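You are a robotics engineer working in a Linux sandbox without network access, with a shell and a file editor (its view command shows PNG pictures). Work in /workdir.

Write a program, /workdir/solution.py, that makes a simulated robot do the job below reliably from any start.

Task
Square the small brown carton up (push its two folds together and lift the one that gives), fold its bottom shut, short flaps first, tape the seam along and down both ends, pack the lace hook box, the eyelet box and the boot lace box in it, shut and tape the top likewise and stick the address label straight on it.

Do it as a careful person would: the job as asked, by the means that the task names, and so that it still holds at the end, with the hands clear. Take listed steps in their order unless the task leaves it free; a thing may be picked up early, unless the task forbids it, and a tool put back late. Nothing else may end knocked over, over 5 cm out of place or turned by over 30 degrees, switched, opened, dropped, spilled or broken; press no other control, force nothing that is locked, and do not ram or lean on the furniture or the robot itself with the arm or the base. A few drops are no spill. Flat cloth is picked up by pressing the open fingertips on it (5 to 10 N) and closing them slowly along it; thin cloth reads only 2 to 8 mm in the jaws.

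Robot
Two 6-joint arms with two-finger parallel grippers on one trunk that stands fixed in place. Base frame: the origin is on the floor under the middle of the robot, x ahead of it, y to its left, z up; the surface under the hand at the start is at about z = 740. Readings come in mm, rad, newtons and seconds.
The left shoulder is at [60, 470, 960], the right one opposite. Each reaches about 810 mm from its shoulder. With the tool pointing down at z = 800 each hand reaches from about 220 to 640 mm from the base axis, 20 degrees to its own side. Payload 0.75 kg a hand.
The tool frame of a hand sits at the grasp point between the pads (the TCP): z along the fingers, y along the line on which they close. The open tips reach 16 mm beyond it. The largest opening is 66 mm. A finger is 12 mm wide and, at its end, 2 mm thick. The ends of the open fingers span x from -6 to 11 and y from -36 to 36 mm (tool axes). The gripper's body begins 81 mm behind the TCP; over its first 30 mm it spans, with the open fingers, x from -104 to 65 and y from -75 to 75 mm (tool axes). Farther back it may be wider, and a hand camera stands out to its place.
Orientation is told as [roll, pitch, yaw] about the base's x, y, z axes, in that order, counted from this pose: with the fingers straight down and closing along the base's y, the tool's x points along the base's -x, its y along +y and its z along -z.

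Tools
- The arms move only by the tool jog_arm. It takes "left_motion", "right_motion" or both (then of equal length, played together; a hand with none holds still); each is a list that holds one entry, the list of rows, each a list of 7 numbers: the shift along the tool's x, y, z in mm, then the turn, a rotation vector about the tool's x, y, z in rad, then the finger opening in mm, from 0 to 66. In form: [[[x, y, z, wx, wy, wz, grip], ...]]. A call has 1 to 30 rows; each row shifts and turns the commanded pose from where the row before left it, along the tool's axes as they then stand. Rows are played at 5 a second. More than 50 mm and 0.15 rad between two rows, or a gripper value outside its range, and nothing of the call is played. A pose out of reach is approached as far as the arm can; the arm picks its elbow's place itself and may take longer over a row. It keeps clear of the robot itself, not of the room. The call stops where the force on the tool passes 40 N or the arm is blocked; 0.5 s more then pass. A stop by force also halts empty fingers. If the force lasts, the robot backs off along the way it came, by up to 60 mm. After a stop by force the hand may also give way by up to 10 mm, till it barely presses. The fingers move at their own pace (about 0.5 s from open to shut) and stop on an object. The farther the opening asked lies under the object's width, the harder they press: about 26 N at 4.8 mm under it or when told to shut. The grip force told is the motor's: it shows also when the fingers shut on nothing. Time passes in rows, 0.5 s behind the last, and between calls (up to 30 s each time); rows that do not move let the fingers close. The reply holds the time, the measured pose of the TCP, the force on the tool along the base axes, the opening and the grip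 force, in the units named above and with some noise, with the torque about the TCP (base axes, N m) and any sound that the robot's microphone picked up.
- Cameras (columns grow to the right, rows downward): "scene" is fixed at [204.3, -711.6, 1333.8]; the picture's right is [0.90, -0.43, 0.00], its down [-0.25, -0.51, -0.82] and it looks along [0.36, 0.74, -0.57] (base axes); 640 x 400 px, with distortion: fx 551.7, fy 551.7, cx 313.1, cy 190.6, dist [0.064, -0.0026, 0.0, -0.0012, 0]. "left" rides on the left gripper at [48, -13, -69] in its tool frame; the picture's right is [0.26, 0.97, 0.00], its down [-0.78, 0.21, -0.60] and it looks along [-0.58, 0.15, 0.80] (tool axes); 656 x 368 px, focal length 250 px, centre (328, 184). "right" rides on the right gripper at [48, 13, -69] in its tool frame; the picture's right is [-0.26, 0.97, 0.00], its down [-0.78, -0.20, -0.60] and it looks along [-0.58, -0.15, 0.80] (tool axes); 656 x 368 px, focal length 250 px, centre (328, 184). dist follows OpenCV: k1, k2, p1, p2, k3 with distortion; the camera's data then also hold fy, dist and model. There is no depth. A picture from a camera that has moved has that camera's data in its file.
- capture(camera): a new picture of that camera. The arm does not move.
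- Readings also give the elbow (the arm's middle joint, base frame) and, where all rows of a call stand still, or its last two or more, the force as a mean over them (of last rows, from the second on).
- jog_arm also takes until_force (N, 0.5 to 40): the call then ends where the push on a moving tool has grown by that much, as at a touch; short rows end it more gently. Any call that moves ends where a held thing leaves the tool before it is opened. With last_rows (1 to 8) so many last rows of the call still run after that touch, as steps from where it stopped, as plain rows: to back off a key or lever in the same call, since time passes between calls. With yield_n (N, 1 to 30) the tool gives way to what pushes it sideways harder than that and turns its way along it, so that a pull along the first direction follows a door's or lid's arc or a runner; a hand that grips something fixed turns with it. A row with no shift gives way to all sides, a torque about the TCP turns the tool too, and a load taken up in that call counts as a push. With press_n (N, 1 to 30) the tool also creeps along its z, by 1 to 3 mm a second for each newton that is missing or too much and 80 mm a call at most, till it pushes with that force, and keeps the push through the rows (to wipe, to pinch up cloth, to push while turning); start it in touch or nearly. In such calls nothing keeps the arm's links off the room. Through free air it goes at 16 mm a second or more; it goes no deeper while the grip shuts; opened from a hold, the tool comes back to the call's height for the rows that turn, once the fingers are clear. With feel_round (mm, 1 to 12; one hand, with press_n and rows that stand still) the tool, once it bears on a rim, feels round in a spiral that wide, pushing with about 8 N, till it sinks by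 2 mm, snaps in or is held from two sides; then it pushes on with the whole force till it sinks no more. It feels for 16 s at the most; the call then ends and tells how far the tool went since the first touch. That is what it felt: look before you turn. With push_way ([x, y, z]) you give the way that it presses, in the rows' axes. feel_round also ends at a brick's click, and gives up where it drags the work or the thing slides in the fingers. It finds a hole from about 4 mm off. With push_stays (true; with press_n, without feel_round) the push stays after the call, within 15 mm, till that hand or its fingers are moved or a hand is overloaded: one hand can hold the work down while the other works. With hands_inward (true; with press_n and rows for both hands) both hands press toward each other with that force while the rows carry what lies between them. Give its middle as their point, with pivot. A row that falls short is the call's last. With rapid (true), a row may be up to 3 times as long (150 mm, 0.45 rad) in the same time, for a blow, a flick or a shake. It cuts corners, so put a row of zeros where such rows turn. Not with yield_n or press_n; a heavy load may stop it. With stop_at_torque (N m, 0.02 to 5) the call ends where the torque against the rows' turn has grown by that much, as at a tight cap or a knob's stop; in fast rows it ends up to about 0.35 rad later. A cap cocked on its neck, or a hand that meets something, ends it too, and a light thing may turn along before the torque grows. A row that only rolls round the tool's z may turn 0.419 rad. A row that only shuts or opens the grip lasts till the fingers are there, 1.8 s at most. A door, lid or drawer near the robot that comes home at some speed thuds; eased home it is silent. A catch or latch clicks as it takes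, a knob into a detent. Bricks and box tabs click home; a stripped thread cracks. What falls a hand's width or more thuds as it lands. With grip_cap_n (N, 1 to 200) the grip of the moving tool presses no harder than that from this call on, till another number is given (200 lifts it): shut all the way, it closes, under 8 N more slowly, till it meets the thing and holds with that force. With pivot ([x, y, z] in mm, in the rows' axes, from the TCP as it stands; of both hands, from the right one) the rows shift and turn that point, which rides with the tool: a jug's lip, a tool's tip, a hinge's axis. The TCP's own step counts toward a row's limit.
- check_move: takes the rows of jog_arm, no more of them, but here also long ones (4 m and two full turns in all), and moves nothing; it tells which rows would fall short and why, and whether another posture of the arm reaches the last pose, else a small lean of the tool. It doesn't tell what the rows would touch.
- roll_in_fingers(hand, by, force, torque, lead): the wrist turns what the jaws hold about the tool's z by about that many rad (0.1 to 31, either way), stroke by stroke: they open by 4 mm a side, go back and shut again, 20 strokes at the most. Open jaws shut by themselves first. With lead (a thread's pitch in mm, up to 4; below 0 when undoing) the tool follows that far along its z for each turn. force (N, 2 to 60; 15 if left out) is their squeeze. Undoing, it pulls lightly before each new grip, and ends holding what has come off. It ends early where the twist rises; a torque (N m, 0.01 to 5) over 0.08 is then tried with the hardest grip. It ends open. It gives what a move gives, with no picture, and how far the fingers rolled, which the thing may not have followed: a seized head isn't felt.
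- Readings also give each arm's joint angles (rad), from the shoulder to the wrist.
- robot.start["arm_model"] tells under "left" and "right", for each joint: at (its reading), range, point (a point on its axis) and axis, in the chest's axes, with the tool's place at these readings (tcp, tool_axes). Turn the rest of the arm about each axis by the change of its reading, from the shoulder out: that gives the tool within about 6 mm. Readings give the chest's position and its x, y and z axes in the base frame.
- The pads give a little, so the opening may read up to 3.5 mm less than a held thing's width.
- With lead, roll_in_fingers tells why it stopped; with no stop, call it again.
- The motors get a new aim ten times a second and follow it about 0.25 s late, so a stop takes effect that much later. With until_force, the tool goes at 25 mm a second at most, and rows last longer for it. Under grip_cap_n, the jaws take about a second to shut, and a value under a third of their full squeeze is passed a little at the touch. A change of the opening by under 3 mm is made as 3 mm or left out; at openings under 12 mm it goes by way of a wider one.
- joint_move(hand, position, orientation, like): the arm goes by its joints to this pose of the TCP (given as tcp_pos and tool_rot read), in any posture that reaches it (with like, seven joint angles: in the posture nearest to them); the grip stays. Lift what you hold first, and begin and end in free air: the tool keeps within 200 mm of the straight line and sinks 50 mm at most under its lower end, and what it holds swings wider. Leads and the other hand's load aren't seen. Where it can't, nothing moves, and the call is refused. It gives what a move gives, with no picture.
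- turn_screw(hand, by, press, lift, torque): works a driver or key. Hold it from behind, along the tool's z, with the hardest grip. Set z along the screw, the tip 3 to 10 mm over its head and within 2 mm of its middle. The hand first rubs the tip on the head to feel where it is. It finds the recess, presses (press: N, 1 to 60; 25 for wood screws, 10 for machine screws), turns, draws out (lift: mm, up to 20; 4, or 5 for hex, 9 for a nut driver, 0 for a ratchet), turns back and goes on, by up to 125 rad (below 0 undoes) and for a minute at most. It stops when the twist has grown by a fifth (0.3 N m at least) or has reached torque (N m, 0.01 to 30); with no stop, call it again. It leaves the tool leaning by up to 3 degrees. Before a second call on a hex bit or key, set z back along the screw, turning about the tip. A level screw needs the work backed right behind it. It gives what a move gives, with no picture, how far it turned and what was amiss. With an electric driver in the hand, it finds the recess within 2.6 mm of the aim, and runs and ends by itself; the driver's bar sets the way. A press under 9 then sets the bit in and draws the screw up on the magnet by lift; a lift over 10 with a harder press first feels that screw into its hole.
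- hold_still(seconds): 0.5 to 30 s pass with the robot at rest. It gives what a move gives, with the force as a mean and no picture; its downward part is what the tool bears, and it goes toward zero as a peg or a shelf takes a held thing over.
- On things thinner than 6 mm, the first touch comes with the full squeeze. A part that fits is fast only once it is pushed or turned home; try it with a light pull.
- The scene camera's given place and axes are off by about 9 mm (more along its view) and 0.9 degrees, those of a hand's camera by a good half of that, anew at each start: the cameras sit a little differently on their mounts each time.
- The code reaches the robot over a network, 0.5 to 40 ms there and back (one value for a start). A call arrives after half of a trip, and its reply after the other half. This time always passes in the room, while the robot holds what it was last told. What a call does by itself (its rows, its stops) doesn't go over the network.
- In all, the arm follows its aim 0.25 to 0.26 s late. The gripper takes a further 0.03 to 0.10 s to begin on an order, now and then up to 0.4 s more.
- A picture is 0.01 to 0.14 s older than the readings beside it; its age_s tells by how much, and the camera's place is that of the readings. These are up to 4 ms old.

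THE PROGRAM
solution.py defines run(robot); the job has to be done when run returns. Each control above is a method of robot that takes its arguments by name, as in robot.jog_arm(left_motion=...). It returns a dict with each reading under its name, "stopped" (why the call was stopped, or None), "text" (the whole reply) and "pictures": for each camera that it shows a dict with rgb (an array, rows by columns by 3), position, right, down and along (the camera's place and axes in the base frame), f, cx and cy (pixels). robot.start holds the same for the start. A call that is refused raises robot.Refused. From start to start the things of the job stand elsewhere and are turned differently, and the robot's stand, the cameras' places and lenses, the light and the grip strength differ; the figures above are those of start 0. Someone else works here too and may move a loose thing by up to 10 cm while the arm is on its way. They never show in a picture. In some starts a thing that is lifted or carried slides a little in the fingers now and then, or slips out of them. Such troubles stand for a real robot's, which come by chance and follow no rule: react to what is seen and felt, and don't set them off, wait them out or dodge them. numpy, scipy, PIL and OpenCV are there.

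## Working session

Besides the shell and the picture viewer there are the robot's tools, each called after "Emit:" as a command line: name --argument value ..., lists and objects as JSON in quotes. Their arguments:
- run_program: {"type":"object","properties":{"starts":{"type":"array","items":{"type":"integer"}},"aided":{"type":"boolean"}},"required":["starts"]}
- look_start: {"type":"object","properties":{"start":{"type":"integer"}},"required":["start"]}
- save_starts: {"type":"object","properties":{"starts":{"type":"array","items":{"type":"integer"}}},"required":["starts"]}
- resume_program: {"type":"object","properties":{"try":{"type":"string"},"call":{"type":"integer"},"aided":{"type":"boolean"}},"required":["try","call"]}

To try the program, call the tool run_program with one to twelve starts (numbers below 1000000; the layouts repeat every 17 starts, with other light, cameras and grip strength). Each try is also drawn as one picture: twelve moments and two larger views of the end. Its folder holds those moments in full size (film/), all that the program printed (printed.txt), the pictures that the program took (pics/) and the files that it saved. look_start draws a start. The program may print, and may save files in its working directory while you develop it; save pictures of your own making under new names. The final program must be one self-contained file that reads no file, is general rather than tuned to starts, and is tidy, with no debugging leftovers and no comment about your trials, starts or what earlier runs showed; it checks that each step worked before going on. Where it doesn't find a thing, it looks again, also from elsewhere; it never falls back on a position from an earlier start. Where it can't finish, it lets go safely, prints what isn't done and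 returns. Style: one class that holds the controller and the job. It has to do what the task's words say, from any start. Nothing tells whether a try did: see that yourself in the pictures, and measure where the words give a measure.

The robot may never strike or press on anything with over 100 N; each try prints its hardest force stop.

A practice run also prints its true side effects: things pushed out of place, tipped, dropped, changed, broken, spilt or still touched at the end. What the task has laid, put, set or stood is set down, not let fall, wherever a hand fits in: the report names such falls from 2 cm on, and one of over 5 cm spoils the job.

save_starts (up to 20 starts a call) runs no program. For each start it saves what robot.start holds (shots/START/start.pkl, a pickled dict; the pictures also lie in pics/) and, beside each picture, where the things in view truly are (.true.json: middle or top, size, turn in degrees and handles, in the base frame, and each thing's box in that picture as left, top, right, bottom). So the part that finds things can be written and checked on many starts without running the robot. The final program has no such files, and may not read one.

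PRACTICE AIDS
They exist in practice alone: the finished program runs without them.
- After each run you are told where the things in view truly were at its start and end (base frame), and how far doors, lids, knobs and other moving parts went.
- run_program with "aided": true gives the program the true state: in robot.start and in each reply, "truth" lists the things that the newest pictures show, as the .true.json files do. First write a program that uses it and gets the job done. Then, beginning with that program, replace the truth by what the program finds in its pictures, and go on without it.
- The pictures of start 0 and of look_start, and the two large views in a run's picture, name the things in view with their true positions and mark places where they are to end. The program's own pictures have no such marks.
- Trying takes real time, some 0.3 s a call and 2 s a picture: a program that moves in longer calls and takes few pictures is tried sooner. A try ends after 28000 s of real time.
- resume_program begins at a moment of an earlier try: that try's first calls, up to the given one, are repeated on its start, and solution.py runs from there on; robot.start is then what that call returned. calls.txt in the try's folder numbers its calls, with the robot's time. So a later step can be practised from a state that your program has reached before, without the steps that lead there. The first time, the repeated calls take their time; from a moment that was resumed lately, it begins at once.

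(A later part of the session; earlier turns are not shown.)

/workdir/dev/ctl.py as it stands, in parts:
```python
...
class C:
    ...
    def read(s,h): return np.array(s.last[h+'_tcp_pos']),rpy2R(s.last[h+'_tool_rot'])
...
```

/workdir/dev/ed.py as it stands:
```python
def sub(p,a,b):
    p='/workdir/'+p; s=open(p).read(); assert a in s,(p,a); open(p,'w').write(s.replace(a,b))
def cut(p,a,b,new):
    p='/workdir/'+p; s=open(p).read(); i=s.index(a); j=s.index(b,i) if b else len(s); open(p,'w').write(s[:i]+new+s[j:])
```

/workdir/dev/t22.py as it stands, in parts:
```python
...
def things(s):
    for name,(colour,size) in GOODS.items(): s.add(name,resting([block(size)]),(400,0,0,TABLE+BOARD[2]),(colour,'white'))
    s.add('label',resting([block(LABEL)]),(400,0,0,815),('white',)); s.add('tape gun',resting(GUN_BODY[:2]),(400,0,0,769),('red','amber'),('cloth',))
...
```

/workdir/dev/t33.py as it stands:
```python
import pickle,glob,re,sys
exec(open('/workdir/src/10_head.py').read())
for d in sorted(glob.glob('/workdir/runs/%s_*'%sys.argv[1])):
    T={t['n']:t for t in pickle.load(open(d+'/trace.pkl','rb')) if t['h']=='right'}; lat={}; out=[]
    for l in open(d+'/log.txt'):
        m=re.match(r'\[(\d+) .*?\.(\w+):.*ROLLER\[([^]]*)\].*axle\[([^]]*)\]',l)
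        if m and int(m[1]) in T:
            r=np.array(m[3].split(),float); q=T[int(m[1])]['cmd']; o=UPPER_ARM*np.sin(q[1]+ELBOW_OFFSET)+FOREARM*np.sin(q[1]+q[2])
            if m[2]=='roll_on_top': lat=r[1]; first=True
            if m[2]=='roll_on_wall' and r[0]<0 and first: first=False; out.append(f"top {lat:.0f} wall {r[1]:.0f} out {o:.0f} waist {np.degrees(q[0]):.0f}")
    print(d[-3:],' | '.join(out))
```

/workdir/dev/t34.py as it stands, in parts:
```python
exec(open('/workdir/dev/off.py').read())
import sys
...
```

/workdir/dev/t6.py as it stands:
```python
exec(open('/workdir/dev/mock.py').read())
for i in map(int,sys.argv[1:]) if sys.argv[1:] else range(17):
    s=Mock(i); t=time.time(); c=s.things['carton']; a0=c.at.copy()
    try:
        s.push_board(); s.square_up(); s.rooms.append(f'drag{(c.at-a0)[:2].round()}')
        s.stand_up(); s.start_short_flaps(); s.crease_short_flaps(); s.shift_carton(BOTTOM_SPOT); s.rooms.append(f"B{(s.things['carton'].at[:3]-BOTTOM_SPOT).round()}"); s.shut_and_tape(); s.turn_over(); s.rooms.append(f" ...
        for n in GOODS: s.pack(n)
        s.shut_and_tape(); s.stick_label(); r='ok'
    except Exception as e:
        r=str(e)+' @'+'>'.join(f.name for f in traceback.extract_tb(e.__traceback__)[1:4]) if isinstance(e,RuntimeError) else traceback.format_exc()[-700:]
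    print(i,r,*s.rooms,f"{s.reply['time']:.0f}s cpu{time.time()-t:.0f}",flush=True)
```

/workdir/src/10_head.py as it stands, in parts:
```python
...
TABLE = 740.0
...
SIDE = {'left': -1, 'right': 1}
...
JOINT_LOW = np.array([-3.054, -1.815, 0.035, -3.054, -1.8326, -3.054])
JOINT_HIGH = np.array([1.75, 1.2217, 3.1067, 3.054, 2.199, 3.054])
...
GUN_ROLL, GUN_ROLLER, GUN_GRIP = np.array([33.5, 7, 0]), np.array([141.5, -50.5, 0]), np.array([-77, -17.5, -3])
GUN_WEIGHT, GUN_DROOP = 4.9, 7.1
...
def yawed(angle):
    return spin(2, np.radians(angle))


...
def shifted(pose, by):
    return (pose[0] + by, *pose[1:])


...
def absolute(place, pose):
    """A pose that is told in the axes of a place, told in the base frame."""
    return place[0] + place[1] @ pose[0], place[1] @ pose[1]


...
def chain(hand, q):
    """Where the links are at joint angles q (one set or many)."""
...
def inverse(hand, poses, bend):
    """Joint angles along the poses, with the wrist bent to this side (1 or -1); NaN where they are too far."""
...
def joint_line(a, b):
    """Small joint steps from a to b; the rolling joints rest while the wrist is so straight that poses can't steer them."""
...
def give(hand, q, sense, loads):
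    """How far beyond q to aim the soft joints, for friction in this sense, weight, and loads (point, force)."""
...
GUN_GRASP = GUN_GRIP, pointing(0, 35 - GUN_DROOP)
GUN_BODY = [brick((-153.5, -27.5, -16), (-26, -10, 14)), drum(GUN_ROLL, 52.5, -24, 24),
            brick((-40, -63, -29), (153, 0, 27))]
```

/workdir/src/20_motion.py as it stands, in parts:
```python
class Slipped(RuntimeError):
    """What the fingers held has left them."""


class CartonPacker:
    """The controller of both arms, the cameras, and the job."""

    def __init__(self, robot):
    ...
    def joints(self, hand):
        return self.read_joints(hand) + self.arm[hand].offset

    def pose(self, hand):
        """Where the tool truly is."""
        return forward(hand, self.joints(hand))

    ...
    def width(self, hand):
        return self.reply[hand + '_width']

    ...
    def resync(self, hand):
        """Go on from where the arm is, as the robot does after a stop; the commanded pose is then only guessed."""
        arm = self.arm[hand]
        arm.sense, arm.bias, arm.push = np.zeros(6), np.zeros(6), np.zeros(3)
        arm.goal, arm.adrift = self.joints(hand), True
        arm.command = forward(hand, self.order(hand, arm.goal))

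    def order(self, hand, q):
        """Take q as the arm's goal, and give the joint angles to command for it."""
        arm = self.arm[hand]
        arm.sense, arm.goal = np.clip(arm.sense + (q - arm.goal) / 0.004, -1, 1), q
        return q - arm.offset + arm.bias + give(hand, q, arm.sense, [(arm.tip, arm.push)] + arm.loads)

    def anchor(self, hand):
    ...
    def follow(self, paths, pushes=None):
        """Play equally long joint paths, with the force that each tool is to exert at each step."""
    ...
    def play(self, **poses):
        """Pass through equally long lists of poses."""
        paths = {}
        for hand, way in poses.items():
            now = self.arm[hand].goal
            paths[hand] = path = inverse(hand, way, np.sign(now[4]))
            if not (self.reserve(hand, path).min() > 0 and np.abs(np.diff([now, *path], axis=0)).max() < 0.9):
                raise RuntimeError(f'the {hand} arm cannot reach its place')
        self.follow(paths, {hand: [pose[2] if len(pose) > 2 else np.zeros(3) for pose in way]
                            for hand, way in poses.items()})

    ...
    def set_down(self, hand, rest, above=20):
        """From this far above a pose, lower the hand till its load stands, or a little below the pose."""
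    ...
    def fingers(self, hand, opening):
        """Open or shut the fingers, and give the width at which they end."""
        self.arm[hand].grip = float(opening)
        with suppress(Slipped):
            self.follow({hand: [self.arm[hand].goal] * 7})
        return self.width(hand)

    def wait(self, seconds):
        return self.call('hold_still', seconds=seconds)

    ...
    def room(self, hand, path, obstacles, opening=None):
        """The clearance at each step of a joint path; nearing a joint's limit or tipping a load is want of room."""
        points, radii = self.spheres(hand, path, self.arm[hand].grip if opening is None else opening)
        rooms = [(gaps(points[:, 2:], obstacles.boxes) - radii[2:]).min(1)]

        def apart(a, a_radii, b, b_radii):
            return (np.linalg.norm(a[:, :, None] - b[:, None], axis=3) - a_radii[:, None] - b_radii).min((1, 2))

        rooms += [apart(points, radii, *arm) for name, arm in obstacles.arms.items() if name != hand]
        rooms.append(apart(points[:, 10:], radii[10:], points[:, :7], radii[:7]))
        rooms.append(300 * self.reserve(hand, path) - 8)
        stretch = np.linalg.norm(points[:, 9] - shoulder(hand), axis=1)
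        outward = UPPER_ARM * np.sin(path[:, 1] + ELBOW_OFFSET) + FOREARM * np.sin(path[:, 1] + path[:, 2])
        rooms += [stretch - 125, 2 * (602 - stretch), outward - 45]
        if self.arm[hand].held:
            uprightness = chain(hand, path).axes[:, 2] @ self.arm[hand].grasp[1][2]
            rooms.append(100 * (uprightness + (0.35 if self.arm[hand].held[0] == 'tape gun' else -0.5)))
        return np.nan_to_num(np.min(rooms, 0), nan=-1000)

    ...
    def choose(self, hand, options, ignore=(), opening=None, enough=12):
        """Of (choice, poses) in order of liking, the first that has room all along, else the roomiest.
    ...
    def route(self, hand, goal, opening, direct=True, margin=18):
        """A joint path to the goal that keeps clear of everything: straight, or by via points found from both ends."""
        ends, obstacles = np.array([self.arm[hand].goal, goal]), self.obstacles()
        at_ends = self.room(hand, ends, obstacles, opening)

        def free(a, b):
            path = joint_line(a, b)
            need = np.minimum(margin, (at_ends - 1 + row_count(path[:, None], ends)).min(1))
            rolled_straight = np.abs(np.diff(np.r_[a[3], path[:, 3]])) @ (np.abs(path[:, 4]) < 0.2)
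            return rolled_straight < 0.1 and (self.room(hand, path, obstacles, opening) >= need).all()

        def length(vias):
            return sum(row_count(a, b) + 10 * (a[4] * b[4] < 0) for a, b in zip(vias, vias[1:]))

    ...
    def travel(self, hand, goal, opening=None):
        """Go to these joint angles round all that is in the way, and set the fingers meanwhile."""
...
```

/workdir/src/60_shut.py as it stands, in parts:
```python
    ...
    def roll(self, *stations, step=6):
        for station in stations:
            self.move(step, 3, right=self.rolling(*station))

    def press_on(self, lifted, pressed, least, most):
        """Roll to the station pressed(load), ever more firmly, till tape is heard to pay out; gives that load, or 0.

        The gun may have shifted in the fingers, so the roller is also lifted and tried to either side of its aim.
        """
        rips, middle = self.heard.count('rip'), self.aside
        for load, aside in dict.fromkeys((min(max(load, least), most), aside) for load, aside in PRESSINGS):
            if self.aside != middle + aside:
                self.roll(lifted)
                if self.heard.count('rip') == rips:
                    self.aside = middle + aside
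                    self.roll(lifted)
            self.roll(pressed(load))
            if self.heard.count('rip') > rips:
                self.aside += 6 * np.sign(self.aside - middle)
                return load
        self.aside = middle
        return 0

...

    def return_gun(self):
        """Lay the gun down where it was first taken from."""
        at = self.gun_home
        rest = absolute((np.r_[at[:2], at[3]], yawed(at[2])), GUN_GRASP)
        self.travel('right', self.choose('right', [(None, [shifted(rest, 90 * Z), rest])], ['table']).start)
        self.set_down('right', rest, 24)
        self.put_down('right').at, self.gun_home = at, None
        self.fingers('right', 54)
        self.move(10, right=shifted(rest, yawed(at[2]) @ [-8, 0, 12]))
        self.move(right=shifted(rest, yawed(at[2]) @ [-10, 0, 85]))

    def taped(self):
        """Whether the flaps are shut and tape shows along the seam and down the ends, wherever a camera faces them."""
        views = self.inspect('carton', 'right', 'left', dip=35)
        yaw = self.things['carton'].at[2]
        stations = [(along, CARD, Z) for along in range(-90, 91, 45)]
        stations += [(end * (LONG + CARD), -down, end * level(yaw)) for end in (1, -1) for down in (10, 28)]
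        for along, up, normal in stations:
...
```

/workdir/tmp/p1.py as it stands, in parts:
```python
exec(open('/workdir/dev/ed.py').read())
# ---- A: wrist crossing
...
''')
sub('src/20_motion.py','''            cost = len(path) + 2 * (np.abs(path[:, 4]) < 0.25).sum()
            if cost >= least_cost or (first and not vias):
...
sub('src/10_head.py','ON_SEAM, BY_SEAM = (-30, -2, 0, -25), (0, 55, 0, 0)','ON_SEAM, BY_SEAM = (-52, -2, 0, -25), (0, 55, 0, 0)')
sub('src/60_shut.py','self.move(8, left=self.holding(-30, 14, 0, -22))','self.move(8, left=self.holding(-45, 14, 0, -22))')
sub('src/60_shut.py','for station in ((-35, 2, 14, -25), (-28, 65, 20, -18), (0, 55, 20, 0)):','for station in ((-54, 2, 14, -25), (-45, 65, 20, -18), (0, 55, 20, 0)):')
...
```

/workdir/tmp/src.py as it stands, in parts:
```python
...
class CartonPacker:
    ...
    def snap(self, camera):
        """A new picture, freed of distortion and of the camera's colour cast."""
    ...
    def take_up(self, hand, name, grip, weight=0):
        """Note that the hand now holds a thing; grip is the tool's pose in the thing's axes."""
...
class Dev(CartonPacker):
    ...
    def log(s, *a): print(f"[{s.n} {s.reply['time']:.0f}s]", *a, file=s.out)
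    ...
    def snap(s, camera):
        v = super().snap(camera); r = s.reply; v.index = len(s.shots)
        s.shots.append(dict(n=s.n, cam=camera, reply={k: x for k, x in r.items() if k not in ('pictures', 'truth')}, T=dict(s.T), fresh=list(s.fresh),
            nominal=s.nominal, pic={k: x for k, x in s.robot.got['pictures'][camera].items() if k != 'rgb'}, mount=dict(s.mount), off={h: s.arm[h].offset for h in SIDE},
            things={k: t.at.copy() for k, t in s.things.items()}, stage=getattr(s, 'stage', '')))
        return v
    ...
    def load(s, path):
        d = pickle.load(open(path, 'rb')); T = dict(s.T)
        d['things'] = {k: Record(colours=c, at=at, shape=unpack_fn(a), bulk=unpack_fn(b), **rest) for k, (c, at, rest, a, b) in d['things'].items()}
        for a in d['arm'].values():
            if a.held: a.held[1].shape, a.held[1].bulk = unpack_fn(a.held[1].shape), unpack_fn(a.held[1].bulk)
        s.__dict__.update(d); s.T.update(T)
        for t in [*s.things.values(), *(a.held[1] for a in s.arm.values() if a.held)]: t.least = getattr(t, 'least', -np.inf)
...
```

```bash
cd /workdir && cat dev/j3.py dev/b.sh; grep SAVED runs/093_start142/log.txt runs/091_start123/log.txt | tail -12; ls tmp/ck | wc -l
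```

```text
STOP = os.environ.get('X', None) or open('/workdir/tmp/stop').read().strip()
NAMES = 'survey room square stand short crease1 shift1 tape1 turn shift2 pack0 pack1 pack2 crease2 tape2 label'.split()
def steps(s): return [(n, f) for n, (_, f) in zip(NAMES, s.steps())]
def key(r): return '%.1f_%.0f_%.0f' % (r['time'], r['left_tcp_pos'][0] * 10, r['right_tcp_pos'][1] * 10)
def job(s):
    S = steps(s); names = [n for n, _ in S]; first = 0
    if s.robot.start['time'] > 1:
        f = min(glob.glob('/workdir/tmp/ck/*.pkl'), key=lambda f: np.abs(np.array(os.path.basename(f).split('_')[:3], float) - np.array(key(s.robot.start).split('_'), float)) @ [1, 1, 1] - os.path.getmtime(f) * 1e-7)
        s.load(f); first = names.index(f[:-4].split('_')[-1]) + 1; s.log('LOADED', f)
    for name, fn in S[first:]:
        def step():
            s.stage = name; s.log('=====', name)
            try: fn()
            except Exception as e:
                s.log("TROUBLE", name, e if isinstance(e, RuntimeError) else repr(e) + traceback.format_exc()[-300:], '@' + '>'.join(f.name for f in traceback.extract_tb(e.__traceback__)[1:6] if f.name not in ('follow', 'play'))); s.dump(); raise
        if not s.attempt(name, step): s.log('GAVE UP', name); break
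        s.wait(0.5); s.save('/workdir/tmp/ck/' + key(s.reply) + '_' + name); s.dump()
        if name == STOP: break
#!/bin/bash
# build a dev solution: src + harness + job file
cd /workdir; cat src/[1-8]*.py dev/harness.py "$@" > solution.py; python3 -c "import ast;ast.parse(open('solution.py').read())"
runs/093_start142/log.txt:[124 311s] SAVED /workdir/tmp/ck/311.4_3766_-4724_square call 124
runs/093_start142/log.txt:[150 356s] SAVED /workdir/tmp/ck/355.7_3769_-4716_stand call 150
runs/093_start142/log.txt:[169 407s] SAVED /workdir/tmp/ck/407.2_3764_-4734_short call 169
runs/093_start142/log.txt:[215 520s] SAVED /workdir/tmp/ck/519.7_3776_-4716_crease1 call 215
runs/093_start142/log.txt:[239 559s] SAVED /workdir/tmp/ck/558.8_3788_-4722_shift1 call 239
runs/091_start123/log.txt:[100 206s] SAVED /workdir/tmp/ck/206.1_4149_-5258_survey call 100
runs/091_start123/log.txt:[101 207s] SAVED /workdir/tmp/ck/207.1_4150_-5258_room call 101
runs/091_start123/log.txt:[145 308s] SAVED /workdir/tmp/ck/308.2_3652_-4720_square call 145
runs/091_start123/log.txt:[168 349s] SAVED /workdir/tmp/ck/349.3_3657_-4703_stand call 168
runs/091_start123/log.txt:[188 400s] SAVED /workdir/tmp/ck/400.1_3662_-4684_short call 188
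runs/091_start123/log.txt:[232 514s] SAVED /workdir/tmp/ck/514.0_3670_-4727_crease1 call 232
runs/091_start123/log.txt:[257 554s] SAVED /workdir/tmp/ck/553.9_3683_-4729_shift1 call 257
586
```

```bash
cd /workdir && cat > dev/j4.py <<'E'
def inhand(s, tag):
    s.snap('right')
    g = s.T.get('red tape gun'); p, R = s.pose('right')
    G0 = R @ GUN_GRASP[1].T; org = p - G0 @ GUN_GRIP
    s.log(tag, 'q', np.degrees(s.joints('right')).round(), 'p', p.round(), 'up', G0[2].round(2) * 10, 'w', s.width('right'), 'fresh' if 'red tape gun' in s.fresh else 'old',
          'centre off', (np.array(g['centre']) - org) @ G0, 'handle off', (np.array(g['handles'][0]) - org) @ G0, g['yaw'], g['tilt'])
def job(s):
    s.load('/workdir/tmp/ck/558.8_3788_-4722_shift1.pkl')
    for h in SIDE: s.resync(h)
    s.arm['right'].grip = 0.0; s.gun_home = s.things['tape gun'].at
    s.take_up('right', 'tape gun', GUN_GRASP, GUN_WEIGHT); s.resync('right')
    inhand(s, 'start')
    off = s.arm['right'].offset
    goal = np.radians([-8, -26, 152, 27, -1, -14]) + off
    at = s.gun_home; rest = absolute((np.r_[at[:2], at[3]], yawed(at[2])), GUN_GRASP)
    end = s.choose('right', [(None, [shifted(rest, 90 * Z), rest])], ['table']).start
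    s.log('end', np.degrees(end))
    path = np.vstack([joint_line(s.arm['right'].goal, goal), joint_line(goal, end)])
    for i in range(0, len(path), 3):
        try: s.follow({'right': path[i:i + 3]})
        except Slipped: s.wait(1); inhand(s, 'SLIP'); s.snap('scene'); break
        except RuntimeError as e: s.log(e)
        inhand(s, i)
E
dev/b.sh dev/j4.py
```

```text
(no output)
```

Emit:
resume_program --try "093_start142" --call 316 --aided true

```text
start 142: the program ran to its end; ended at 700 s after 11 calls; force stops 0; side effects: none; picture: runs/094_start142/film.png
truly, at the start (base frame, mm): small brown carton middle [361.0, -193.0, 742.0], turned -65.0 degrees; lace hook box middle [379.0, 367.0, 766.0], turned -85.0 degrees; small brown carton inside top [320.0, -212.0, 813.0], turned -65.0 degrees; eyelet box middle [386.0, 280.0, 765.0], turned -85.0 degrees; boot lace box middle [393.0, 196.0, 764.0], turned -85.0 degrees; address label middle [534.0, 168.0, 815.0], turned -88.0 degrees; goods board middle [386.0, 282.0, 744.0], turned -85.0 degrees; label feeder middle [560.0, 169.0, 777.0], turned -88.0 degrees; small brown carton left bottom flap middle [273.0, -201.0, 748.0], turned to 0.0 degrees (shut 90.0, open 0.0); small brown carton left wall middle [348.0, -166.0, 748.0], turned to 2.0 degrees (shut 90.0, open 0.0); small brown carton front bottom flap middle [282.0, -230.0, 742.0], turned to 0.0 degrees (shut 90.0, open 0.0); small brown carton left top flap middle [423.0, -131.0, 748.0], turned to 0.0 degrees (shut 90.0, open 0.0); small brown carton front top flap middle [439.0, -157.0, 742.0], turned to 0.0 degrees (shut 90.0, open 0.0); polishing cloth middle [721.0, 238.0, 761.0], its own corners [[674.0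, 194.0, 745.0], [721.0, 148.0, 745.0], [779.0, 283.0, 745.0], [659.0, 252.0, 752.0]], 22% lying open; rag tray middle [723.0, 215.0, 757.0], turned -90.0 degrees; small brown carton back bottom flap middle [341.0, -357.0, 751.0], turned to 0.0 degrees (shut 90.0, open 0.0)
truly, at the end (base frame, mm): lace hook box middle [379.0, 367.0, 766.0], turned -85.0 degrees; small brown carton inside top [386.0, -169.0, 906.0], turned -140.0 degrees; eyelet box middle [386.0, 280.0, 765.0], turned -85.0 degrees; boot lace box middle [393.0, 196.0, 764.0], turned -85.0 degrees; address label middle [534.0, 168.0, 815.0], turned -88.0 degrees; small brown carton front bottom flap middle [363.0, -142.0, 912.0], turned to 90.6 degrees (shut 90.0, open 0.0); small brown carton back bottom flap middle [407.0, -199.0, 912.0], turned to 90.4 degrees (shut 90.0, open 0.0); red tape gun middle [347.0, -508.0, 769.0], turned 4.0 degrees; small brown carton right wall middle [307.0, -236.0, 861.0], turned to 88.6 degrees (shut 90.0, open 0.0); small brown carton back wall middle [430.0, -227.0, 861.0], turned to 91.4 degrees (shut 90.0, open 0.0); small brown carton front top flap middle [341.0, -115.0, 775.0], turned to 1.9 degrees (shut 90.0, open 0.0); small brown carton right top flap middle [307.0, -236.0, 779.0], turned to -0.0 degrees (shut 90.0, open 0.0); small brown carton left top flap middle [463.0, -105.0, 779.0], turned to -0.0 degrees (shut 90.0, open 0.0); small brown carton back top flap middle [430.0, -226.0, 775.0], turned to 0.2 degrees (shut 90.0, open 0.0); orange t-shirt middle [456.0, -848.0, 784.0], its own corners (two of the hem, then the upper outer ends) [[550.0, -839.0, 744.0], [446.0, -867.0, 742.0], [537.0, -719.0, 752.0], [525.0, -907.0, 741.0]], the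 middle of its top edge [346.0, -815.0, 744.0], 12% lying open; carton leaflet middle [690.0, -134.0, 873.0], turned -92.0 degrees
truly, parts that move: small brown carton left bottom flap turns from 90 (shut) to 0 (open) degrees: 0 at the start, 0 to 152.6 on the way, 95 at the end; small brown carton left wall turns from 90 (shut) to 0 (open) degrees: 2 at the start, 2 to 135 on the way, 88.6 at the end; small brown carton front bottom flap turns from 90 (shut) to 0 (open) degrees: 0 at the start, 0 to 90.6 on the way, 90.6 at the end; small brown carton left top flap turns from 90 (shut) to 0 (open) degrees: 0 at the start, 0 to 0 on the way, -0 at the end; small brown carton front top flap turns from 90 (shut) to 0 (open) degrees: 0 at the start, 0 to 6 on the way, 1.9 at the end; small brown carton back bottom flap turns from 90 (shut) to 0 (open) degrees: 0 at the start, -16.3 to 90.8 on the way, 90.4 at the end; small brown carton back wall turns from 90 (shut) to 0 (open) degrees: 178 at the start, 45 to 178 on the way, 91.4 at the end; small brown carton right bottom flap turns from 90 (shut) to 0 (open) degrees: -0 at the start, -0 to 154.9 on the way, 94 at the end
```

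```bash
cd /workdir; grep -v "^\[[0-9]* [0-9]*s\]    \." runs/094_start142/log.txt | cut -c1-230
```

```text
[240 693s] start q [ -9. -56. 126.  49.  96.  49.] p [ 173. -336. 1148.] up [-7.4  6.8 -0. ] w 23.4 fresh centre off [  5.8 -10.5  -9.9] handle off [-89.7 -17.1  -2.8] 41.0 94
[240 693s] end [ 11.9  11.8 154.8  43.4 -51.9 -10.4]
[242 694s] 0 q [ -9. -50. 131.  43.  76.  32.] p [ 255. -368. 1109.] up [-6.4  7.4  2.3] w 23.0 fresh centre off [  4.4  -9.1 -11.7] handle off [-89.3 -16.8  -2.5] 22.0 80
[244 696s] 3 q [ -8. -44. 138.  37.  55.  16.] p [ 313. -408. 1059.] up [-5.1  6.9  5.2] w 22.7 fresh centre off [  4.5  -7.1 -15.8] handle off [-89.3 -16.1  -1.6] 7.0 62
[246 697s] 6 q [ -8. -38. 143.  30.  34.   0.] p [ 352. -455. 1016.] up [-3.6  4.8  8. ] w 21.9 fresh centre off [-11.1  -1.2 -57.9] handle off [-79.  -16.7   7.4] 32.0 71
[247 699s]   !! jog_arm ['stopped in row 3 (right hand): the held thing left the tool; the commanded pose is now the measured one'] [ 2.8 -7.5  2.2] [-2.2  0.8 -3.9]
[249 700s] SLIP q [ -8. -31. 148.  24.  13. -11.] p [ 377. -499.  984.] up [-2.1  2.3  9.5] w 0.0 fresh centre off [ -59.4  -83.5 -209.3] handle off [-143.9 -126.2 -217.4] 4.0 0
[250 700s] END real 11
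```

```bash
cd /workdir
cat dev/t32.py | head -50; cat dev/mall.sh; grep -h "measure tape gun" runs/09[013]_start*/log.txt | grep -o "TRUE \[[^]]*\] [-0-9.]*" | sort -u | tr -d '[],' | awk '{printf "(%d,%d,%d) ", $2,$3,$5}'
```

```text
exec(open('/workdir/dev/mock.py').read())
def setup(i,ck,at=None):
    s=Mock(i); s.load(glob.glob('/workdir/tmp/ck/'+ck+'*')[0]); c=s.things['carton']
    if at is not None: c.at[:3]=at
    s.call('hold_still'); s.shut_long_flaps(); s.fetch_gun()
    ways = ((far, s.far_way(*far) + s.near_way(near)) for far in FAR_STARTS for near in NEAR_PITCHES)
    return s,s.choose('right',ways,['carton','left'],enough=8)
if __name__=='__main__':
  for i,ck,at in ((11,'628.3_3749',(405.9,-155.5,35.4)),(0,'607.3_3759',(363.8,-113.2,33.9))):
    s,b=setup(i,ck,at); a=s.arm['right']; ob=s.obstacles()
    print(np.degrees(a.goal),np.degrees(b.start),s.room('right',np.array([a.goal,b.start]),ob))
    n=0;t=time.time()
    for k in range(6):
        try: print(len(s.route('right',b.start,22)),end=' ')
        except RuntimeError: print('X',end=' ')
    print(time.time()-t)
    p=joint_line(a.goal,b.start); print(s.room('right',p,ob).round()); print((chain('right',p).axes[:,2]@a.grasp[1][2]).round(1))
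#!/bin/bash
cd /workdir; (python3 dev/t6.py 0 2 4 6 8 10 12 14 16 > tmp/m1.txt &  python3 dev/t6.py 1 3 5 7 9 11 13 15 > tmp/m2.txt; wait); cat tmp/m1.txt tmp/m2.txt | sort -n | cut -c1-${W:-330}
(363,-511,6) (394,-539,110) (402,-541,23) (441,-512,3) (446,-518,-2) (447,-517,-2) (447,-604,14) (448,-430,0) (451,-428,-1) (451,-486,0) (452,-487,-3) (452,-581,-11) (453,-480,3) (453,-481,3) (456,-432,-5) (458,-434,-3) (459,-590,-15) (459,-615,-32) (461,-486,11) (462,-434,-3) (463,-424,23) (463,-429,24) (463,-599,12) (469,-496,14) (470,-525,5) (470,-547,-17) (470,-547,-18) (470,-584,-11) (472,-429,-38) (472,-548,-10) (473,-426,24) (474,-484,10) (474,-525,-26) (474,-546,-10) (475,-553,-16) (476,-491,5) (476,-513,5) (476,-550,-17) (476,-557,-23) (478,-490,8) (485,-556,-20) (492,-460,16) (492,-461,16) (493,-535,-26) (494,-460,18) (494,-461,18) (497,-546,-19) (497,-547,-20) (498,-530,0) (502,-583,-22) (504,-458,17) (504,-554,-23) (507,-461,16) (509,-557,-25) (509,-591,-27) (510,-530,0) (511,-458,17) (511,-461,14) (511,-499,-23) (513,-463,16) (513,-496,-18) (515,-507,7) (517,-506,6) (519,-559,-22) (525,-514,-21) 
```

```bash
cd /workdir && cat > dev/t36.py <<'E'
exec(open('/workdir/dev/off.py').read())
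H=[(441,-512,3),(447,-604,14),(448,-430,0),(452,-581,-11),(459,-615,-32),(463,-424,23),(470,-547,-17),(472,-429,-38),(474,-484,10),(492,-460,16),(498,-530,0),(502,-583,-22),(509,-591,-27),(511,-458,17),(511,-499,-23),(515,-507,7),(525,-514,-21),(560,-520,0)]
def way(at,top=80,sg=1):
    rest = absolute((np.r_[at[:2], 769], yawed(at[2])), GUN_GRASP); W=[]
    for a in np.linspace(top,0,9):
        axes = rest[1] @ yawed(sg*a)
        low = ((np.vstack(GUN_BODY) - GUN_GRIP) @ GUN_GRASP[1] @ axes[2]).min()
        W.append((np.r_[rest[0][:2], TABLE + 24+30*np.sin(np.radians(a)) - low], axes))
    return W
for sg in (1,-1): print([(round(p[2]),(R@GUN_GRASP[1].T)[2].round(1)*10) for p,R in way(H[0],sg=sg)[::2]])
for at in H:
    W=way(at,sg=-1); o=''
    for b in (1,-1):
        q=np.degrees(inverse('right',W,b)); o+=f' | {q[0].round()} {q[-1].round()} min {np.abs(q[:,4]).min():.0f}'
    print(at,o.replace('. ',' ').replace('  ',' '))
E
python3 dev/t36.py
```

```text
[(921, array([-3.,  9.,  4.])), (888, array([-2.,  8.,  6.])), (853, array([-1.,  6.,  8.])), (819, array([-0.,  3., 10.])), (790, array([ 0.,  0., 10.]))]
[(909, array([-3., -9.,  4.])), (886, array([-2., -8.,  6.])), (855, array([-1., -6.,  8.])), (820, array([-0., -3., 10.])), (790, array([ 0.,  0., 10.]))]
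(441, -512, 3)  | [-30 -11 162 132 40 124.] [-30 34 159 150 74 173.] min 40 | [-30 -11 162 -48 -40 -56.] [-30 34 159 -30 -74 -7.] min 40
(447, -604, 14)  | [-56  6 140 90 56 139.] [-56 33 139 106 59 189.] min 56 | [-56  6 140 -90 -56 -41.] [-56 33 139 -74 -59  9.] min 56
(448, -430, 0)  | [ 10 -13 164 -165  34  92.] [ 10  35 161 -171  78 183.] min 34 | [ 10 -13 164 15 -34 -88.] [ 10 35 161  9 -78  3.] min 34
(452, -581, -11)  | [-30 -8 159 151 36 115.] [-30 33 157 163 72 177.] min 36 | [-30 -8 159 -29 -36 -65.] [-30 33 157 -17 -72 -3.] min 36
(459, -615, -32)  | [ -8  -6 156 -143  37  81.] [ -8  32 154 -157  68 183.] min 37 | [ -8 -6 156 37 -37 -99.] [ -8 32 154 23 -68  3.] min 37
(463, -424, 23)  | [-21 -4 154 117 44 130.] [-21 32 152 137 65 177.] min 44 | [-21 -4 154 -63 -44 -50.] [-21 32 152 -43 -65 -3.] min 44
(470, -547, -17)  | [ -7  -8 159 -164  34  91.] [ -7  33 157 -171  72 182.] min 34 | [ -7 -8 159 16 -34 -89.] [ -7 33 157  9 -72  2.] min 34
(472, -429, -38)  | [ 42  8 137 -81 62 60.] [ 42 33 136 -94 61 167.] min 61 | [ 42  8 137  99 -62 -120.] [ 42 33 136 86 -61 -13.] min 61
(474, -484, 10)  | [-24 -5 155 129 40 125.] [-24 32 153 147 66 177.] min 40 | [-24 -5 155 -51 -40 -55.] [-24 32 153 -33 -66 -3.] min 40
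(492, -460, 16)  | [-22 -1 150 124 41 128.] [-22 32 148 142 62 180.] min 41 | [-22 -1 150 -56 -41 -52.] [-22 32 148 -38 -62 -0.] min 41
(498, -530, 0)  | [-23 -2 152 144 36 120.] [-23 32 150 158 64 179.] min 36 | [-23 -2 152 -36 -36 -60.] [-23 32 150 -22 -64 -1.] min 36
(502, -583, -22)  | [ -10  -2 151 -160  33  89.] [ -10  32 149 -168  63 180.] min 33 | [-10 -2 151 20 -33 -91.] [-10 32 149 12 -63  0.] min 33
(509, -591, -27)  | [ -6  0 149 -145  34  81.] [ -6  32 147 -158  61 179.] min 34 | [ -6  0 149 35 -34 -99.] [ -6 32 147 22 -61 -1.] min 34
(511, -458, 17)  | [-20  2 146 123 40 130.] [-20 32 145 142 59 182.] min 40 | [-20  2 146 -57 -40 -50.] [-20 32 145 -38 -59  2.] min 40
(511, -499, -23)  | [ 14  1 148 -124  40  71.] [ 14  32 147 -142  61 179.] min 40 | [ 14  1 148  56 -40 -109.] [ 14 32 147 38 -61 -1.] min 40
(515, -507, 7)  | [-23  1 147 133 37 125.] [-23 32 146 150 60 181.] min 37 | [-23  1 147 -47 -37 -55.] [-23 32 146 -30 -60  1.] min 37
(525, -514, -21)  | [  8  1 147 -134  37  75.] [  8  32 145 -150  60 178.] min 37 | [  8  1 147  46 -37 -105.] [ 8 32 145 30 -60 -2.] min 37
(560, -520, 0)  | [-15  6 141 153 31 117.] [-15 33 139 163 54 183.] min 31 | [-15  6 141 -27 -31 -63.] [-15 33 139 -17 -54  3.] min 31
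```

```bash
cd /workdir && cat > tmp/e.py <<'E'
exec(open('/workdir/dev/ed.py').read())
cut('src/20_motion.py',"        if self.arm[hand].held:\n            uprightness","        return np.nan_to_num(np.min(rooms, 0), nan=-1000)","")
sub('src/20_motion.py',"nearing a joint's limit or tipping a load is want of room.","nearing a limit of the arm is want of room, too.")
sub('src/20_motion.py','''        """A joint path to the goal that keeps clear of everything: straight, or by via points found from both ends."""
''','''        """A joint path to the goal that keeps clear of everything: straight, or by via points found from both ends.

        A load is tipped little more or less on the way than at the ends.
        """
''')
sub('src/20_motion.py','''        def free(a, b):
            path = joint_line(a, b)
''','''        def tilts(path):
            return chain(hand, path).axes[:, 2] @ (self.arm[hand].grasp[1][2] if self.arm[hand].held else np.zeros(3))

        def free(a, b):
            path = joint_line(a, b)
            if np.abs(tilts(path) - np.clip(tilts(path), *sorted(tilts(ends)))).max() > 0.82 - 0.03 * margin:
                return False
''')
cut('src/60_shut.py',"    def return_gun(self):","        self.set_down('right', rest, 24)",'''    def return_gun(self):
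        """Lay the gun down where it was first taken from.

        It is rolled onto its side only just above the table, since it swings down then if it has slid in the fingers.
        """
        at = self.gun_home
        rest = absolute((np.r_[at[:2], at[3]], yawed(at[2])), GUN_GRASP)

        def rolled(angle):
            axes = rest[1] @ yawed(angle)
            lowest = ((np.vstack(GUN_BODY) - GUN_GRIP) @ GUN_GRASP[1] @ axes[2]).min()
            return np.r_[rest[0][:2], TABLE + 27 + 0.35 * angle - lowest], axes

        way = [rolled(angle) for angle in range(95, -1, -5)]
        self.travel('right', self.choose('right', [(None, way)], ['table']).start)
        self.play(right=way)
''')
E
python3 tmp/e.py; grep -n "def return_gun" -A26 src/60_shut.py | tail -12; cat dev/t6.py | head -30; python3 dev/t33.py 2>&1 | tail -3
```

```text
297-        self.play(right=way)
298-        self.set_down('right', rest, 24)
299-        self.put_down('right').at, self.gun_home = at, None
300-        self.fingers('right', 54)
301-        self.move(10, right=shifted(rest, yawed(at[2]) @ [-8, 0, 12]))
302-        self.move(right=shifted(rest, yawed(at[2]) @ [-10, 0, 85]))
303-
304-    def taped(self):
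305-        """Whether the flaps are shut and tape shows along the seam and down the ends, wherever a camera faces them."""
306-        views = self.inspect('carton', 'right', 'left', dip=35)
307-        yaw = self.things['carton'].at[2]
308-        stations = [(along, CARD, Z) for along in range(-90, 91, 45)]
exec(open('/workdir/dev/mock.py').read())
for i in map(int,sys.argv[1:]) if sys.argv[1:] else range(17):
    s=Mock(i); t=time.time(); c=s.things['carton']; a0=c.at.copy()
    try:
        s.push_board(); s.square_up(); s.rooms.append(f'drag{(c.at-a0)[:2].round()}')
        s.stand_up(); s.start_short_flaps(); s.crease_short_flaps(); s.shift_carton(BOTTOM_SPOT); s.rooms.append(f"B{(s.things['carton'].at[:3]-BOTTOM_SPOT).round()}"); s.shut_and_tape(); s.turn_over(); s.rooms.append(f"U{(s.things['carton'].at[:3]).round()}"); s.shift_carton(TOP_SPOT); s.rooms.append(f"T{(s.things['carton'].at[:3]-TOP_SPOT).round()}")
        for n in GOODS: s.pack(n)
        s.shut_and_tape(); s.stick_label(); r='ok'
    except Exception as e:
        r=str(e)+' @'+'>'.join(f.name for f in traceback.extract_tb(e.__traceback__)[1:4]) if isinstance(e,RuntimeError) else traceback.format_exc()[-700:]
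    print(i,r,*s.rooms,f"{s.reply['time']:.0f}s cpu{time.time()-t:.0f}",flush=True)
    for d in sorted(glob.glob('/workdir/runs/%s_*'%sys.argv[1])):
                                                   ~~~~~~~~^^^
IndexError: list index out of range
```

```bash
cd /workdir && cat > tmp/e.py <<'E'
exec(open('/workdir/dev/ed.py').read())
sub('src/20_motion.py',"outward - 45]","(outward - 25) / 2]")
sub('src/20_motion.py',"raise RuntimeError(f'the {hand} arm cannot reach its place')","raise Unreachable(f'the {hand} arm cannot reach its place')")
sub('src/20_motion.py',"""        return q - arm.offset + arm.bias + give(hand, q, arm.sense, [(arm.tip, arm.push)] + arm.loads)
""","""        command = q - arm.offset + arm.bias + give(hand, q, arm.sense, [(arm.tip, arm.push)] + arm.loads)
        return np.clip(command, JOINT_LOW + 0.004, JOINT_HIGH - 0.004)
""")
sub('src/10_head.py','''    """What the fingers held has left them."""
''','''    """What the fingers held has left them."""


class Unreachable(RuntimeError):
    """A move was not begun, since the arm could not make it."""
''')
cut('src/60_shut.py',"            if self.aside != middle + aside:\n","            if self.heard.count('rip') > rips:\n                self.aside += 6",'''            before = self.aside
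            try:
                if before != middle + aside:
                    self.roll(lifted)
                    if self.heard.count('rip') == rips:
                        self.aside = middle + aside
                        self.roll(lifted)
                self.roll(pressed(load))
            except Unreachable:
                self.aside = before
''')
E
python3 tmp/e.py; grep -n "def press_on" -A26 src/60_shut.py | tail -22; dev/mall.sh
```

```text
199-        rips, middle = self.heard.count('rip'), self.aside
200-        for load, aside in dict.fromkeys((min(max(load, least), most), aside) for load, aside in PRESSINGS):
201-            if self.aside != middle + aside:
202-                self.roll(lifted)
203-                if self.heard.count('rip') == rips:
204-                    self.aside = middle + aside
205-                    self.roll(lifted)
206-            self.roll(pressed(load))
207-            if self.heard.count('rip') > rips:
208-                self.aside += 6 * np.sign(self.aside - middle)
209-                return load
210-        self.aside = middle
211-        return 0
212-
213-    def roll_on_top(self, along, pitch):
214-        self.press_on((along, 20, pitch), lambda load: (along, 12, pitch, 0, 12 * load), 0.9, 1.1)
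215-
216-    def roll_on_wall(self, end, up, pitch, least):
217-        """Roll to this height on the far (1) or near (-1) wall; gives the load under which the tape stuck."""
218-        load = self.press_on((end * WALL, up, pitch), lambda load: (end * WALL, up, pitch, -end * load), least, 1.5)
219-        if not load:
220-            raise RuntimeError('the tape did not stick')
0 ok drag[-45. -27.] B[10. 30.  4.] U[ 389. -150.   25.] T[0. 0. 0.] 999s cpu17
1 ok drag[-12.   3.] B[10.  0.  0.] U[ 399. -180.   25.] T[0. 0. 0.] 981s cpu14
2 ok drag[ -7. -18.] B[ 10. -10.   0.] U[ 379. -190.   25.] T[0. 0. 0.] 979s cpu18
3 ok drag[-25.  37.] B[ 10. -10.   0.] U[ 379. -190.   25.] T[0. 0. 0.] 1051s cpu16
4 ok drag[-11.   1.] B[ 10. -10.   0.] U[ 379. -230.   25.] T[0. 0. 0.] 1042s cpu23
5 ok drag[-0. -1.] B[ 10. -10.   0.] U[ 389. -210.   25.] T[0. 0. 0.] 933s cpu15
6 ok drag[-6. 27.] B[ 10. -10.   0.] U[ 379. -190.   25.] T[0. 0. 0.] 1012s cpu16
7 ok drag[-10. -30.] B[10.  0.  0.] U[ 399. -180.   25.] T[0. 0. 0.] 1038s cpu13
8 ok drag[ 0. -1.] B[ 10. -10.   0.] U[ 399. -190.   25.] T[0. 0. 0.] 1026s cpu12
9 ok drag[-18.  20.] B[ 10. -10.   0.] U[ 379. -190.   25.] T[0. 0. 0.] 1028s cpu17
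10 ok drag[ 20. -17.] B[ 10. -10.   0.] turn_over:r5(tape gun#12/s30@3/40) U[ 379. -210.   25.] T[0. 0. 0.] 972s cpu30
11 ok drag[-3.  9.] B[20. 20.  4.] U[ 389. -140.   25.] T[0. 0. 0.] 1031s cpu20
12 ok drag[-38. -11.] B[ 10. -10.   0.] U[ 379. -190.   25.] T[0. 0. 0.] 997s cpu12
13 ok drag[-10. -33.] B[10.  0.  0.] U[ 399. -180.   25.] T[0. 0. 0.] 985s cpu15
14 ok drag[-0. -1.] B[ 10. -10.   0.] U[ 369. -220.   25.] T[0. 0. 0.] 996s cpu24
15 ok drag[-52.  53.] B[ 10. -10.   0.] U[ 379. -190.   25.] T[0. 0. 0.] 1048s cpu14
16 ok drag[-52.  21.] B[ 10. -20.   0.] U[ 369. -200.   25.] T[ 30. -20.  -8.] 981s cpu23Traceback (most recent call last):
  File "/workdir/tmp/e.py", line 8, in <module>
    sub('src/10_head.py','''    """What the fingers held has left them."""
    ~~~^^^^^^^^^^^^^^^^^^^^^^^^^^^^^^^^^^^^^^^^^^^^^^^^^^^^^^^^^^^^^^^^^^^
    ''','''    """What the fingers held has left them."""
    ^^^^^^^^^^^^^^^^^^^^^^^^^^^^^^^^^^^^^^^^^^^^^^^^^^^^^
    ...<3 lines>...
        """A move was not begun, since the arm could not make it."""
        ^^^^^^^^^^^^^^^^^^^^^^^^^^^^^^^^^^^^^^^^^^^^^^^^^^^^^^^^^^^^
    ''')
    ^^^^
  File "<string>", line 2, in sub
AssertionError: ('/workdir/src/10_head.py', '    """What the fingers held has left them."""\n')
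```

```bash
cd /workdir && grep -n "class Slipped" -A3 src/*.py; cat > tmp/e.py <<'E'
exec(open('/workdir/dev/ed.py').read())
sub('src/20_motion.py','''    """What the fingers held has left them."""
''','''    """What the fingers held has left them."""


class Unreachable(RuntimeError):
    """A move was not begun, since the arm could not make it."""
''')
cut('src/60_shut.py',"            if self.aside != middle + aside:\n","            if self.heard.count('rip') > rips:\n                self.aside += 6",'''            before = self.aside
            try:
                if before != middle + aside:
                    self.roll(lifted)
                    if self.heard.count('rip') == rips:
                        self.aside = middle + aside
                        self.roll(lifted)
                self.roll(pressed(load))
            except Unreachable:
                self.aside = before
''')
E
python3 tmp/e.py; python3 dev/t6.py 3 | cut -c1-200; cat tmp/stop; dev/b.sh dev/j3.py; cp -r src tmp/src_095
```

```text
src/20_motion.py:3:class Slipped(RuntimeError):
src/20_motion.py-4-    """What the fingers held has left them."""
src/20_motion.py-5-
src/20_motion.py-6-
3 ok drag[-25.  37.] B[ 10. -10.   0.] U[ 379. -190.   25.] T[0. 0. 0.] 1051s cpu18
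none
```

Emit:
run_program --starts '[153,154,155,157,159,160,161,162,163,164,165,168]' --aided true

```text
start 153: the program ran to its end; ended at 1877 s after 867 calls; force stops 0; side effects: none; picture: runs/095_start153/film.png
truly, at the start (base frame, mm): small brown carton middle [475.0, -49.0, 742.0], turned -81.0 degrees; lace hook box middle [338.0, 154.0, 766.0], turned 86.0 degrees; small brown carton inside top [431.0, -57.0, 813.0], turned -81.0 degrees; eyelet box middle [344.0, 241.0, 765.0], turned 86.0 degrees; boot lace box middle [351.0, 325.0, 764.0], turned 86.0 degrees; address label middle [514.0, 203.0, 815.0], turned -82.0 degrees; goods board middle [344.0, 239.0, 744.0], turned 86.0 degrees; small brown carton left bottom flap middle [389.0, -33.0, 748.0], turned to 0.0 degrees (shut 90.0, open 0.0); small brown carton front bottom flap middle [390.0, -63.0, 742.0], turned to 0.0 degrees (shut 90.0, open 0.0); label feeder middle [539.0, 206.0, 777.0], turned -82.0 degrees; small brown carton back bottom flap middle [413.0, -202.0, 751.0], turned to 0.0 degrees (shut 90.0, open 0.0); small brown carton left wall middle [470.0, -20.0, 748.0], turned to 2.0 degrees (shut 90.0, open 0.0); small brown carton right bottom flap middle [421.0, -231.0, 744.0], turned to -0.0 degrees (shut 90.0, open 0.0); small brown carton back wall middle [498.0, -187.0, 751.0], turned to 178.0 degrees (shut 90.0, open 0.0); small brown carton left top flap middle [552.0, -6.0, 748.0], turned to 0.0 degrees (shut 90.0, open 0.0); small brown carton right wall middle [503.0, -217.0, 744.0], turned to 2.0 degrees (shut 90.0, open 0.0)
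truly, at the end (base frame, mm): small brown carton middle [280.0, -181.0, 792.0], turned 51.0 degrees; eyelet box middle [352.0, -177.0, 763.0], turned -128.0 degrees; boot lace box middle [349.0, -217.0, 795.0], turned 54.0 degrees; address label middle [514.0, 203.0, 815.0], turned -82.0 degrees; orange t-shirt middle [456.0, -848.0, 784.0], its own corners (two of the hem, then the upper outer ends) [[550.0, -839.0, 744.0], [446.0, -867.0, 742.0], [537.0, -719.0, 752.0], [525.0, -907.0, 741.0]], the middle of its top edge [346.0, -815.0, 744.0], 12% lying open; edge fence middle [543.0, 602.0, 769.0], turned -180.0 degrees; striker plate middle [543.0, 664.0, 765.0], turned -180.0 degrees; goods board middle [344.0, 239.0, 744.0], turned 86.0 degrees
truly, parts that move: small brown carton left bottom flap turns from 90 (shut) to 0 (open) degrees: 0 at the start, 0 to 152.6 on the way, 89.7 at the end; small brown carton front bottom flap turns from 90 (shut) to 0 (open) degrees: 0 at the start, 0 to 90.4 on the way, 90 at the end; small brown carton back bottom flap turns from 90 (shut) to 0 (open) degrees: 0 at the start, -12.8 to 90.6 on the way, 90 at the end; small brown carton left wall turns from 90 (shut) to 0 (open) degrees: 2 at the start, 2 to 135 on the way, 87.6 at the end; small brown carton right bottom flap turns from 90 (shut) to 0 (open) degrees: -0 at the start, -0 to 154.9 on the way, 89.7 at the end; small brown carton back wall turns from 90 (shut) to 0 (open) degrees: 178 at the start, 45 to 178 on the way, 92.4 at the end; small brown carton left top flap turns from 90 (shut) to 0 (open) degrees: 0 at the start, 0 to 152 on the way, 92.1 at the end; small brown carton right wall turns from 90 (shut) to 0 (open) degrees: 2 at the start, 2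 to 135 on the way, 87.6 at the end
Trouble in tape1: the tape did not stick.
Trouble in turn: there is no free place for the carton.
Trouble in crease2: the fingers missed the short flap.
Trouble in tape2: there is no room for the left hand.
Trouble in tape2: there is no room for the left hand.
Trouble in tape2: there is no room for the left hand.
Trouble in tape2: there is no room for the left hand.

start 154: the program ran to its end; ended at 1730 s after 875 calls; force stops 0; side effects: none; picture: runs/095_start154/film.png
truly, at the start (base frame, mm): small brown carton middle [366.0, -154.0, 742.0], turned -81.0 degrees; lace hook box middle [353.0, 269.0, 766.0], turned -95.0 degrees; small brown carton inside top [322.0, -161.0, 813.0], turned -81.0 degrees; eyelet box middle [346.0, 183.0, 765.0], turned -95.0 degrees; boot lace box middle [338.0, 99.0, 764.0], turned -95.0 degrees; address label middle [506.0, 170.0, 815.0], turned -81.0 degrees; small brown carton left wall middle [362.0, -125.0, 748.0], turned to 2.0 degrees (shut 90.0, open 0.0); small brown carton left top flap middle [443.0, -112.0, 748.0], turned to 0.0 degrees (shut 90.0, open 0.0); small brown carton front top flap middle [452.0, -141.0, 742.0], turned to 0.0 degrees (shut 90.0, open 0.0); small brown carton left bottom flap middle [280.0, -137.0, 748.0], turned to 0.0 degrees (shut 90.0, open 0.0); goods board middle [346.0, 185.0, 744.0], turned -95.0 degrees; label feeder middle [532.0, 174.0, 777.0], turned -81.0 degrees; small brown carton front bottom flap middle [281.0, -167.0, 742.0], turned to 0.0 degrees (shut 90.0, open 0.0); small brown carton back wall middle [388.0, -293.0, 751.0], turned to 178.0 degrees (shut 90.0, open 0.0); small brown carton back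 top flap middle [473.0, -280.0, 751.0], turned to 0.0 degrees (shut 90.0, open 0.0); small brown carton back bottom flap middle [302.0, -306.0, 751.0], turned to 0.0 degrees (shut 90.0, open 0.0)
truly, at the end (base frame, mm): small brown carton middle [311.0, -152.0, 792.0], turned 50.0 degrees; address label middle [362.0, -187.0, 845.0], turned 139.0 degrees; small brown carton back top flap middle [398.0, -217.0, 843.0], turned to 90.3 degrees (shut 90.0, open 0.0); red tape gun middle [507.0, -490.0, 769.0], turned 6.0 degrees; edge fence middle [543.0, 602.0, 769.0], turned -180.0 degrees; small brown carton front top flap middle [339.0, -175.0, 843.0], turned to 90.4 degrees (shut 90.0, open 0.0); small brown carton right top flap middle [412.0, -146.0, 839.0], turned to 90.3 degrees (shut 90.0, open 0.0); striker plate middle [543.0, 664.0, 765.0], turned -180.0 degrees; plate board middle [543.0, 668.0, 750.0], turned -90.0 degrees
truly, parts that move: small brown carton left wall turns from 90 (shut) to 0 (open) degrees: 2 at the start, 2 to 135 on the way, 87.5 at the end; small brown carton left top flap turns from 90 (shut) to 0 (open) degrees: 0 at the start, 0 to 152.7 on the way, 92.5 at the end; small brown carton front top flap turns from 90 (shut) to 0 (open) degrees: 0 at the start, -8.5 to 90.5 on the way, 90.4 at the end; small brown carton left bottom flap turns from 90 (shut) to 0 (open) degrees: 0 at the start, 0 to 153.3 on the way, 89.7 at the end; small brown carton front bottom flap turns from 90 (shut) to 0 (open) degrees: 0 at the start, 0 to 90.5 on the way, 90 at the end; small brown carton back wall turns from 90 (shut) to 0 (open) degrees: 178 at the start, 45 to 178 on the way, 92.5 at the end; small brown carton back top flap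 turns from 90 (shut) to 0 (open) degrees: 0 at the start, -2 to 90.4 on the way, 90.3 at the end; small brown carton back bottom flap turns from 90 (shut) to 0 (open) degrees: 0 at the start, -17.1 to 90.4 on the way, 90 at the end
Trouble in tape1: the tape did not stick.
Trouble in tape1: the left arm cannot reach its place.
Trouble in turn: there is no free place for the carton.

start 155: the program ran to its end; ended at 1774 s after 876 calls; force stops 0; side effects: none; picture: runs/095_start155/film.png
truly, at the start (base frame, mm): small brown carton middle [422.0, -148.0, 742.0], turned -95.0 degrees; lace hook box middle [377.0, 133.0, 766.0], turned 98.0 degrees; small brown carton inside top [378.0, -144.0, 814.0], turned -95.0 degrees; eyelet box middle [365.0, 219.0, 765.0], turned 98.0 degrees; boot lace box middle [353.0, 303.0, 764.0], turned 98.0 degrees; address label middle [516.0, 83.0, 815.0], turned -82.0 degrees; small brown carton left wall middle [425.0, -118.0, 748.0], turned to 2.0 degrees (shut 90.0, open 0.0); small brown carton front bottom flap middle [336.0, -141.0, 742.0], turned to -0.0 degrees (shut 90.0, open 0.0); small brown carton left bottom flap middle [343.0, -111.0, 748.0], turned to 0.0 degrees (shut 90.0, open 0.0); small brown carton back wall middle [410.0, -288.0, 751.0], turned to 178.0 degrees (shut 90.0, open 0.0); small brown carton back bottom flap middle [324.0, -280.0, 751.0], turned to 0.0 degrees (shut 90.0, open 0.0); goods board middle [365.0, 217.0, 744.0], turned 98.0 degrees; small brown carton left top flap middle [507.0, -125.0, 748.0], turned to 0.0 degrees (shut 90.0, open 0.0); small brown carton front top flap middle [508.0, -156.0, 742.0], turned to -0.0 degrees (shut 90.0, open 0.0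); small brown carton back top flap middle [496.0, -295.0, 751.0], turned to 0.0 degrees (shut 90.0, open 0.0); label feeder middle [541.0, 87.0, 777.0], turned -82.0 degrees
truly, at the end (base frame, mm): small brown carton middle [317.0, -145.0, 792.0], turned 50.0 degrees; address label middle [380.0, -184.0, 845.0], turned -40.0 degrees; small brown carton back top flap middle [403.0, -211.0, 843.0], turned to 90.2 degrees (shut 90.0, open 0.0); red tape gun middle [514.0, -594.0, 769.0], turned -32.0 degrees; small brown carton front top flap middle [345.0, -168.0, 843.0], turned to 90.4 degrees (shut 90.0, open 0.0); small brown carton right top flap middle [417.0, -139.0, 839.0], turned to 90.1 degrees (shut 90.0, open 0.0)
truly, parts that move: small brown carton left wall turns from 90 (shut) to 0 (open) degrees: 2 at the start, 2 to 135 on the way, 88 at the end; small brown carton front bottom flap turns from 90 (shut) to 0 (open) degrees: -0 at the start, -0 to 90.5 on the way, 90 at the end; small brown carton left bottom flap turns from 90 (shut) to 0 (open) degrees: 0 at the start, 0 to 150.4 on the way, 89.7 at the end; small brown carton back wall turns from 90 (shut) to 0 (open) degrees: 178 at the start, 45 to 178 on the way, 92 at the end; small brown carton back bottom flap turns from 90 (shut) to 0 (open) degrees: 0 at the start, -18.4 to 90.6 on the way, 90 at the end; small brown carton left top flap turns from 90 (shut) to 0 (open) degrees: 0 at the start, 0 to 156.5 on the way, 91.4 at the end; small brown carton front top flap turns from 90 (shut) to 0 (open) degrees: -0 at the start, -1.3 to 90.4 on the way, 90.4 at the end; small brown carton back top flap turns from 90 (shut) to 0 (open) degrees: 0 at the start, -2.2 to 90.5 on the way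, 90.2 at the end
Trouble in tape2: the tape does not run along the seam and down both ends in one piece.

start 157: the program ran to its end; ended at 1761 s after 837 calls; force stops 0; side effects: none; picture: runs/095_start157/film.png
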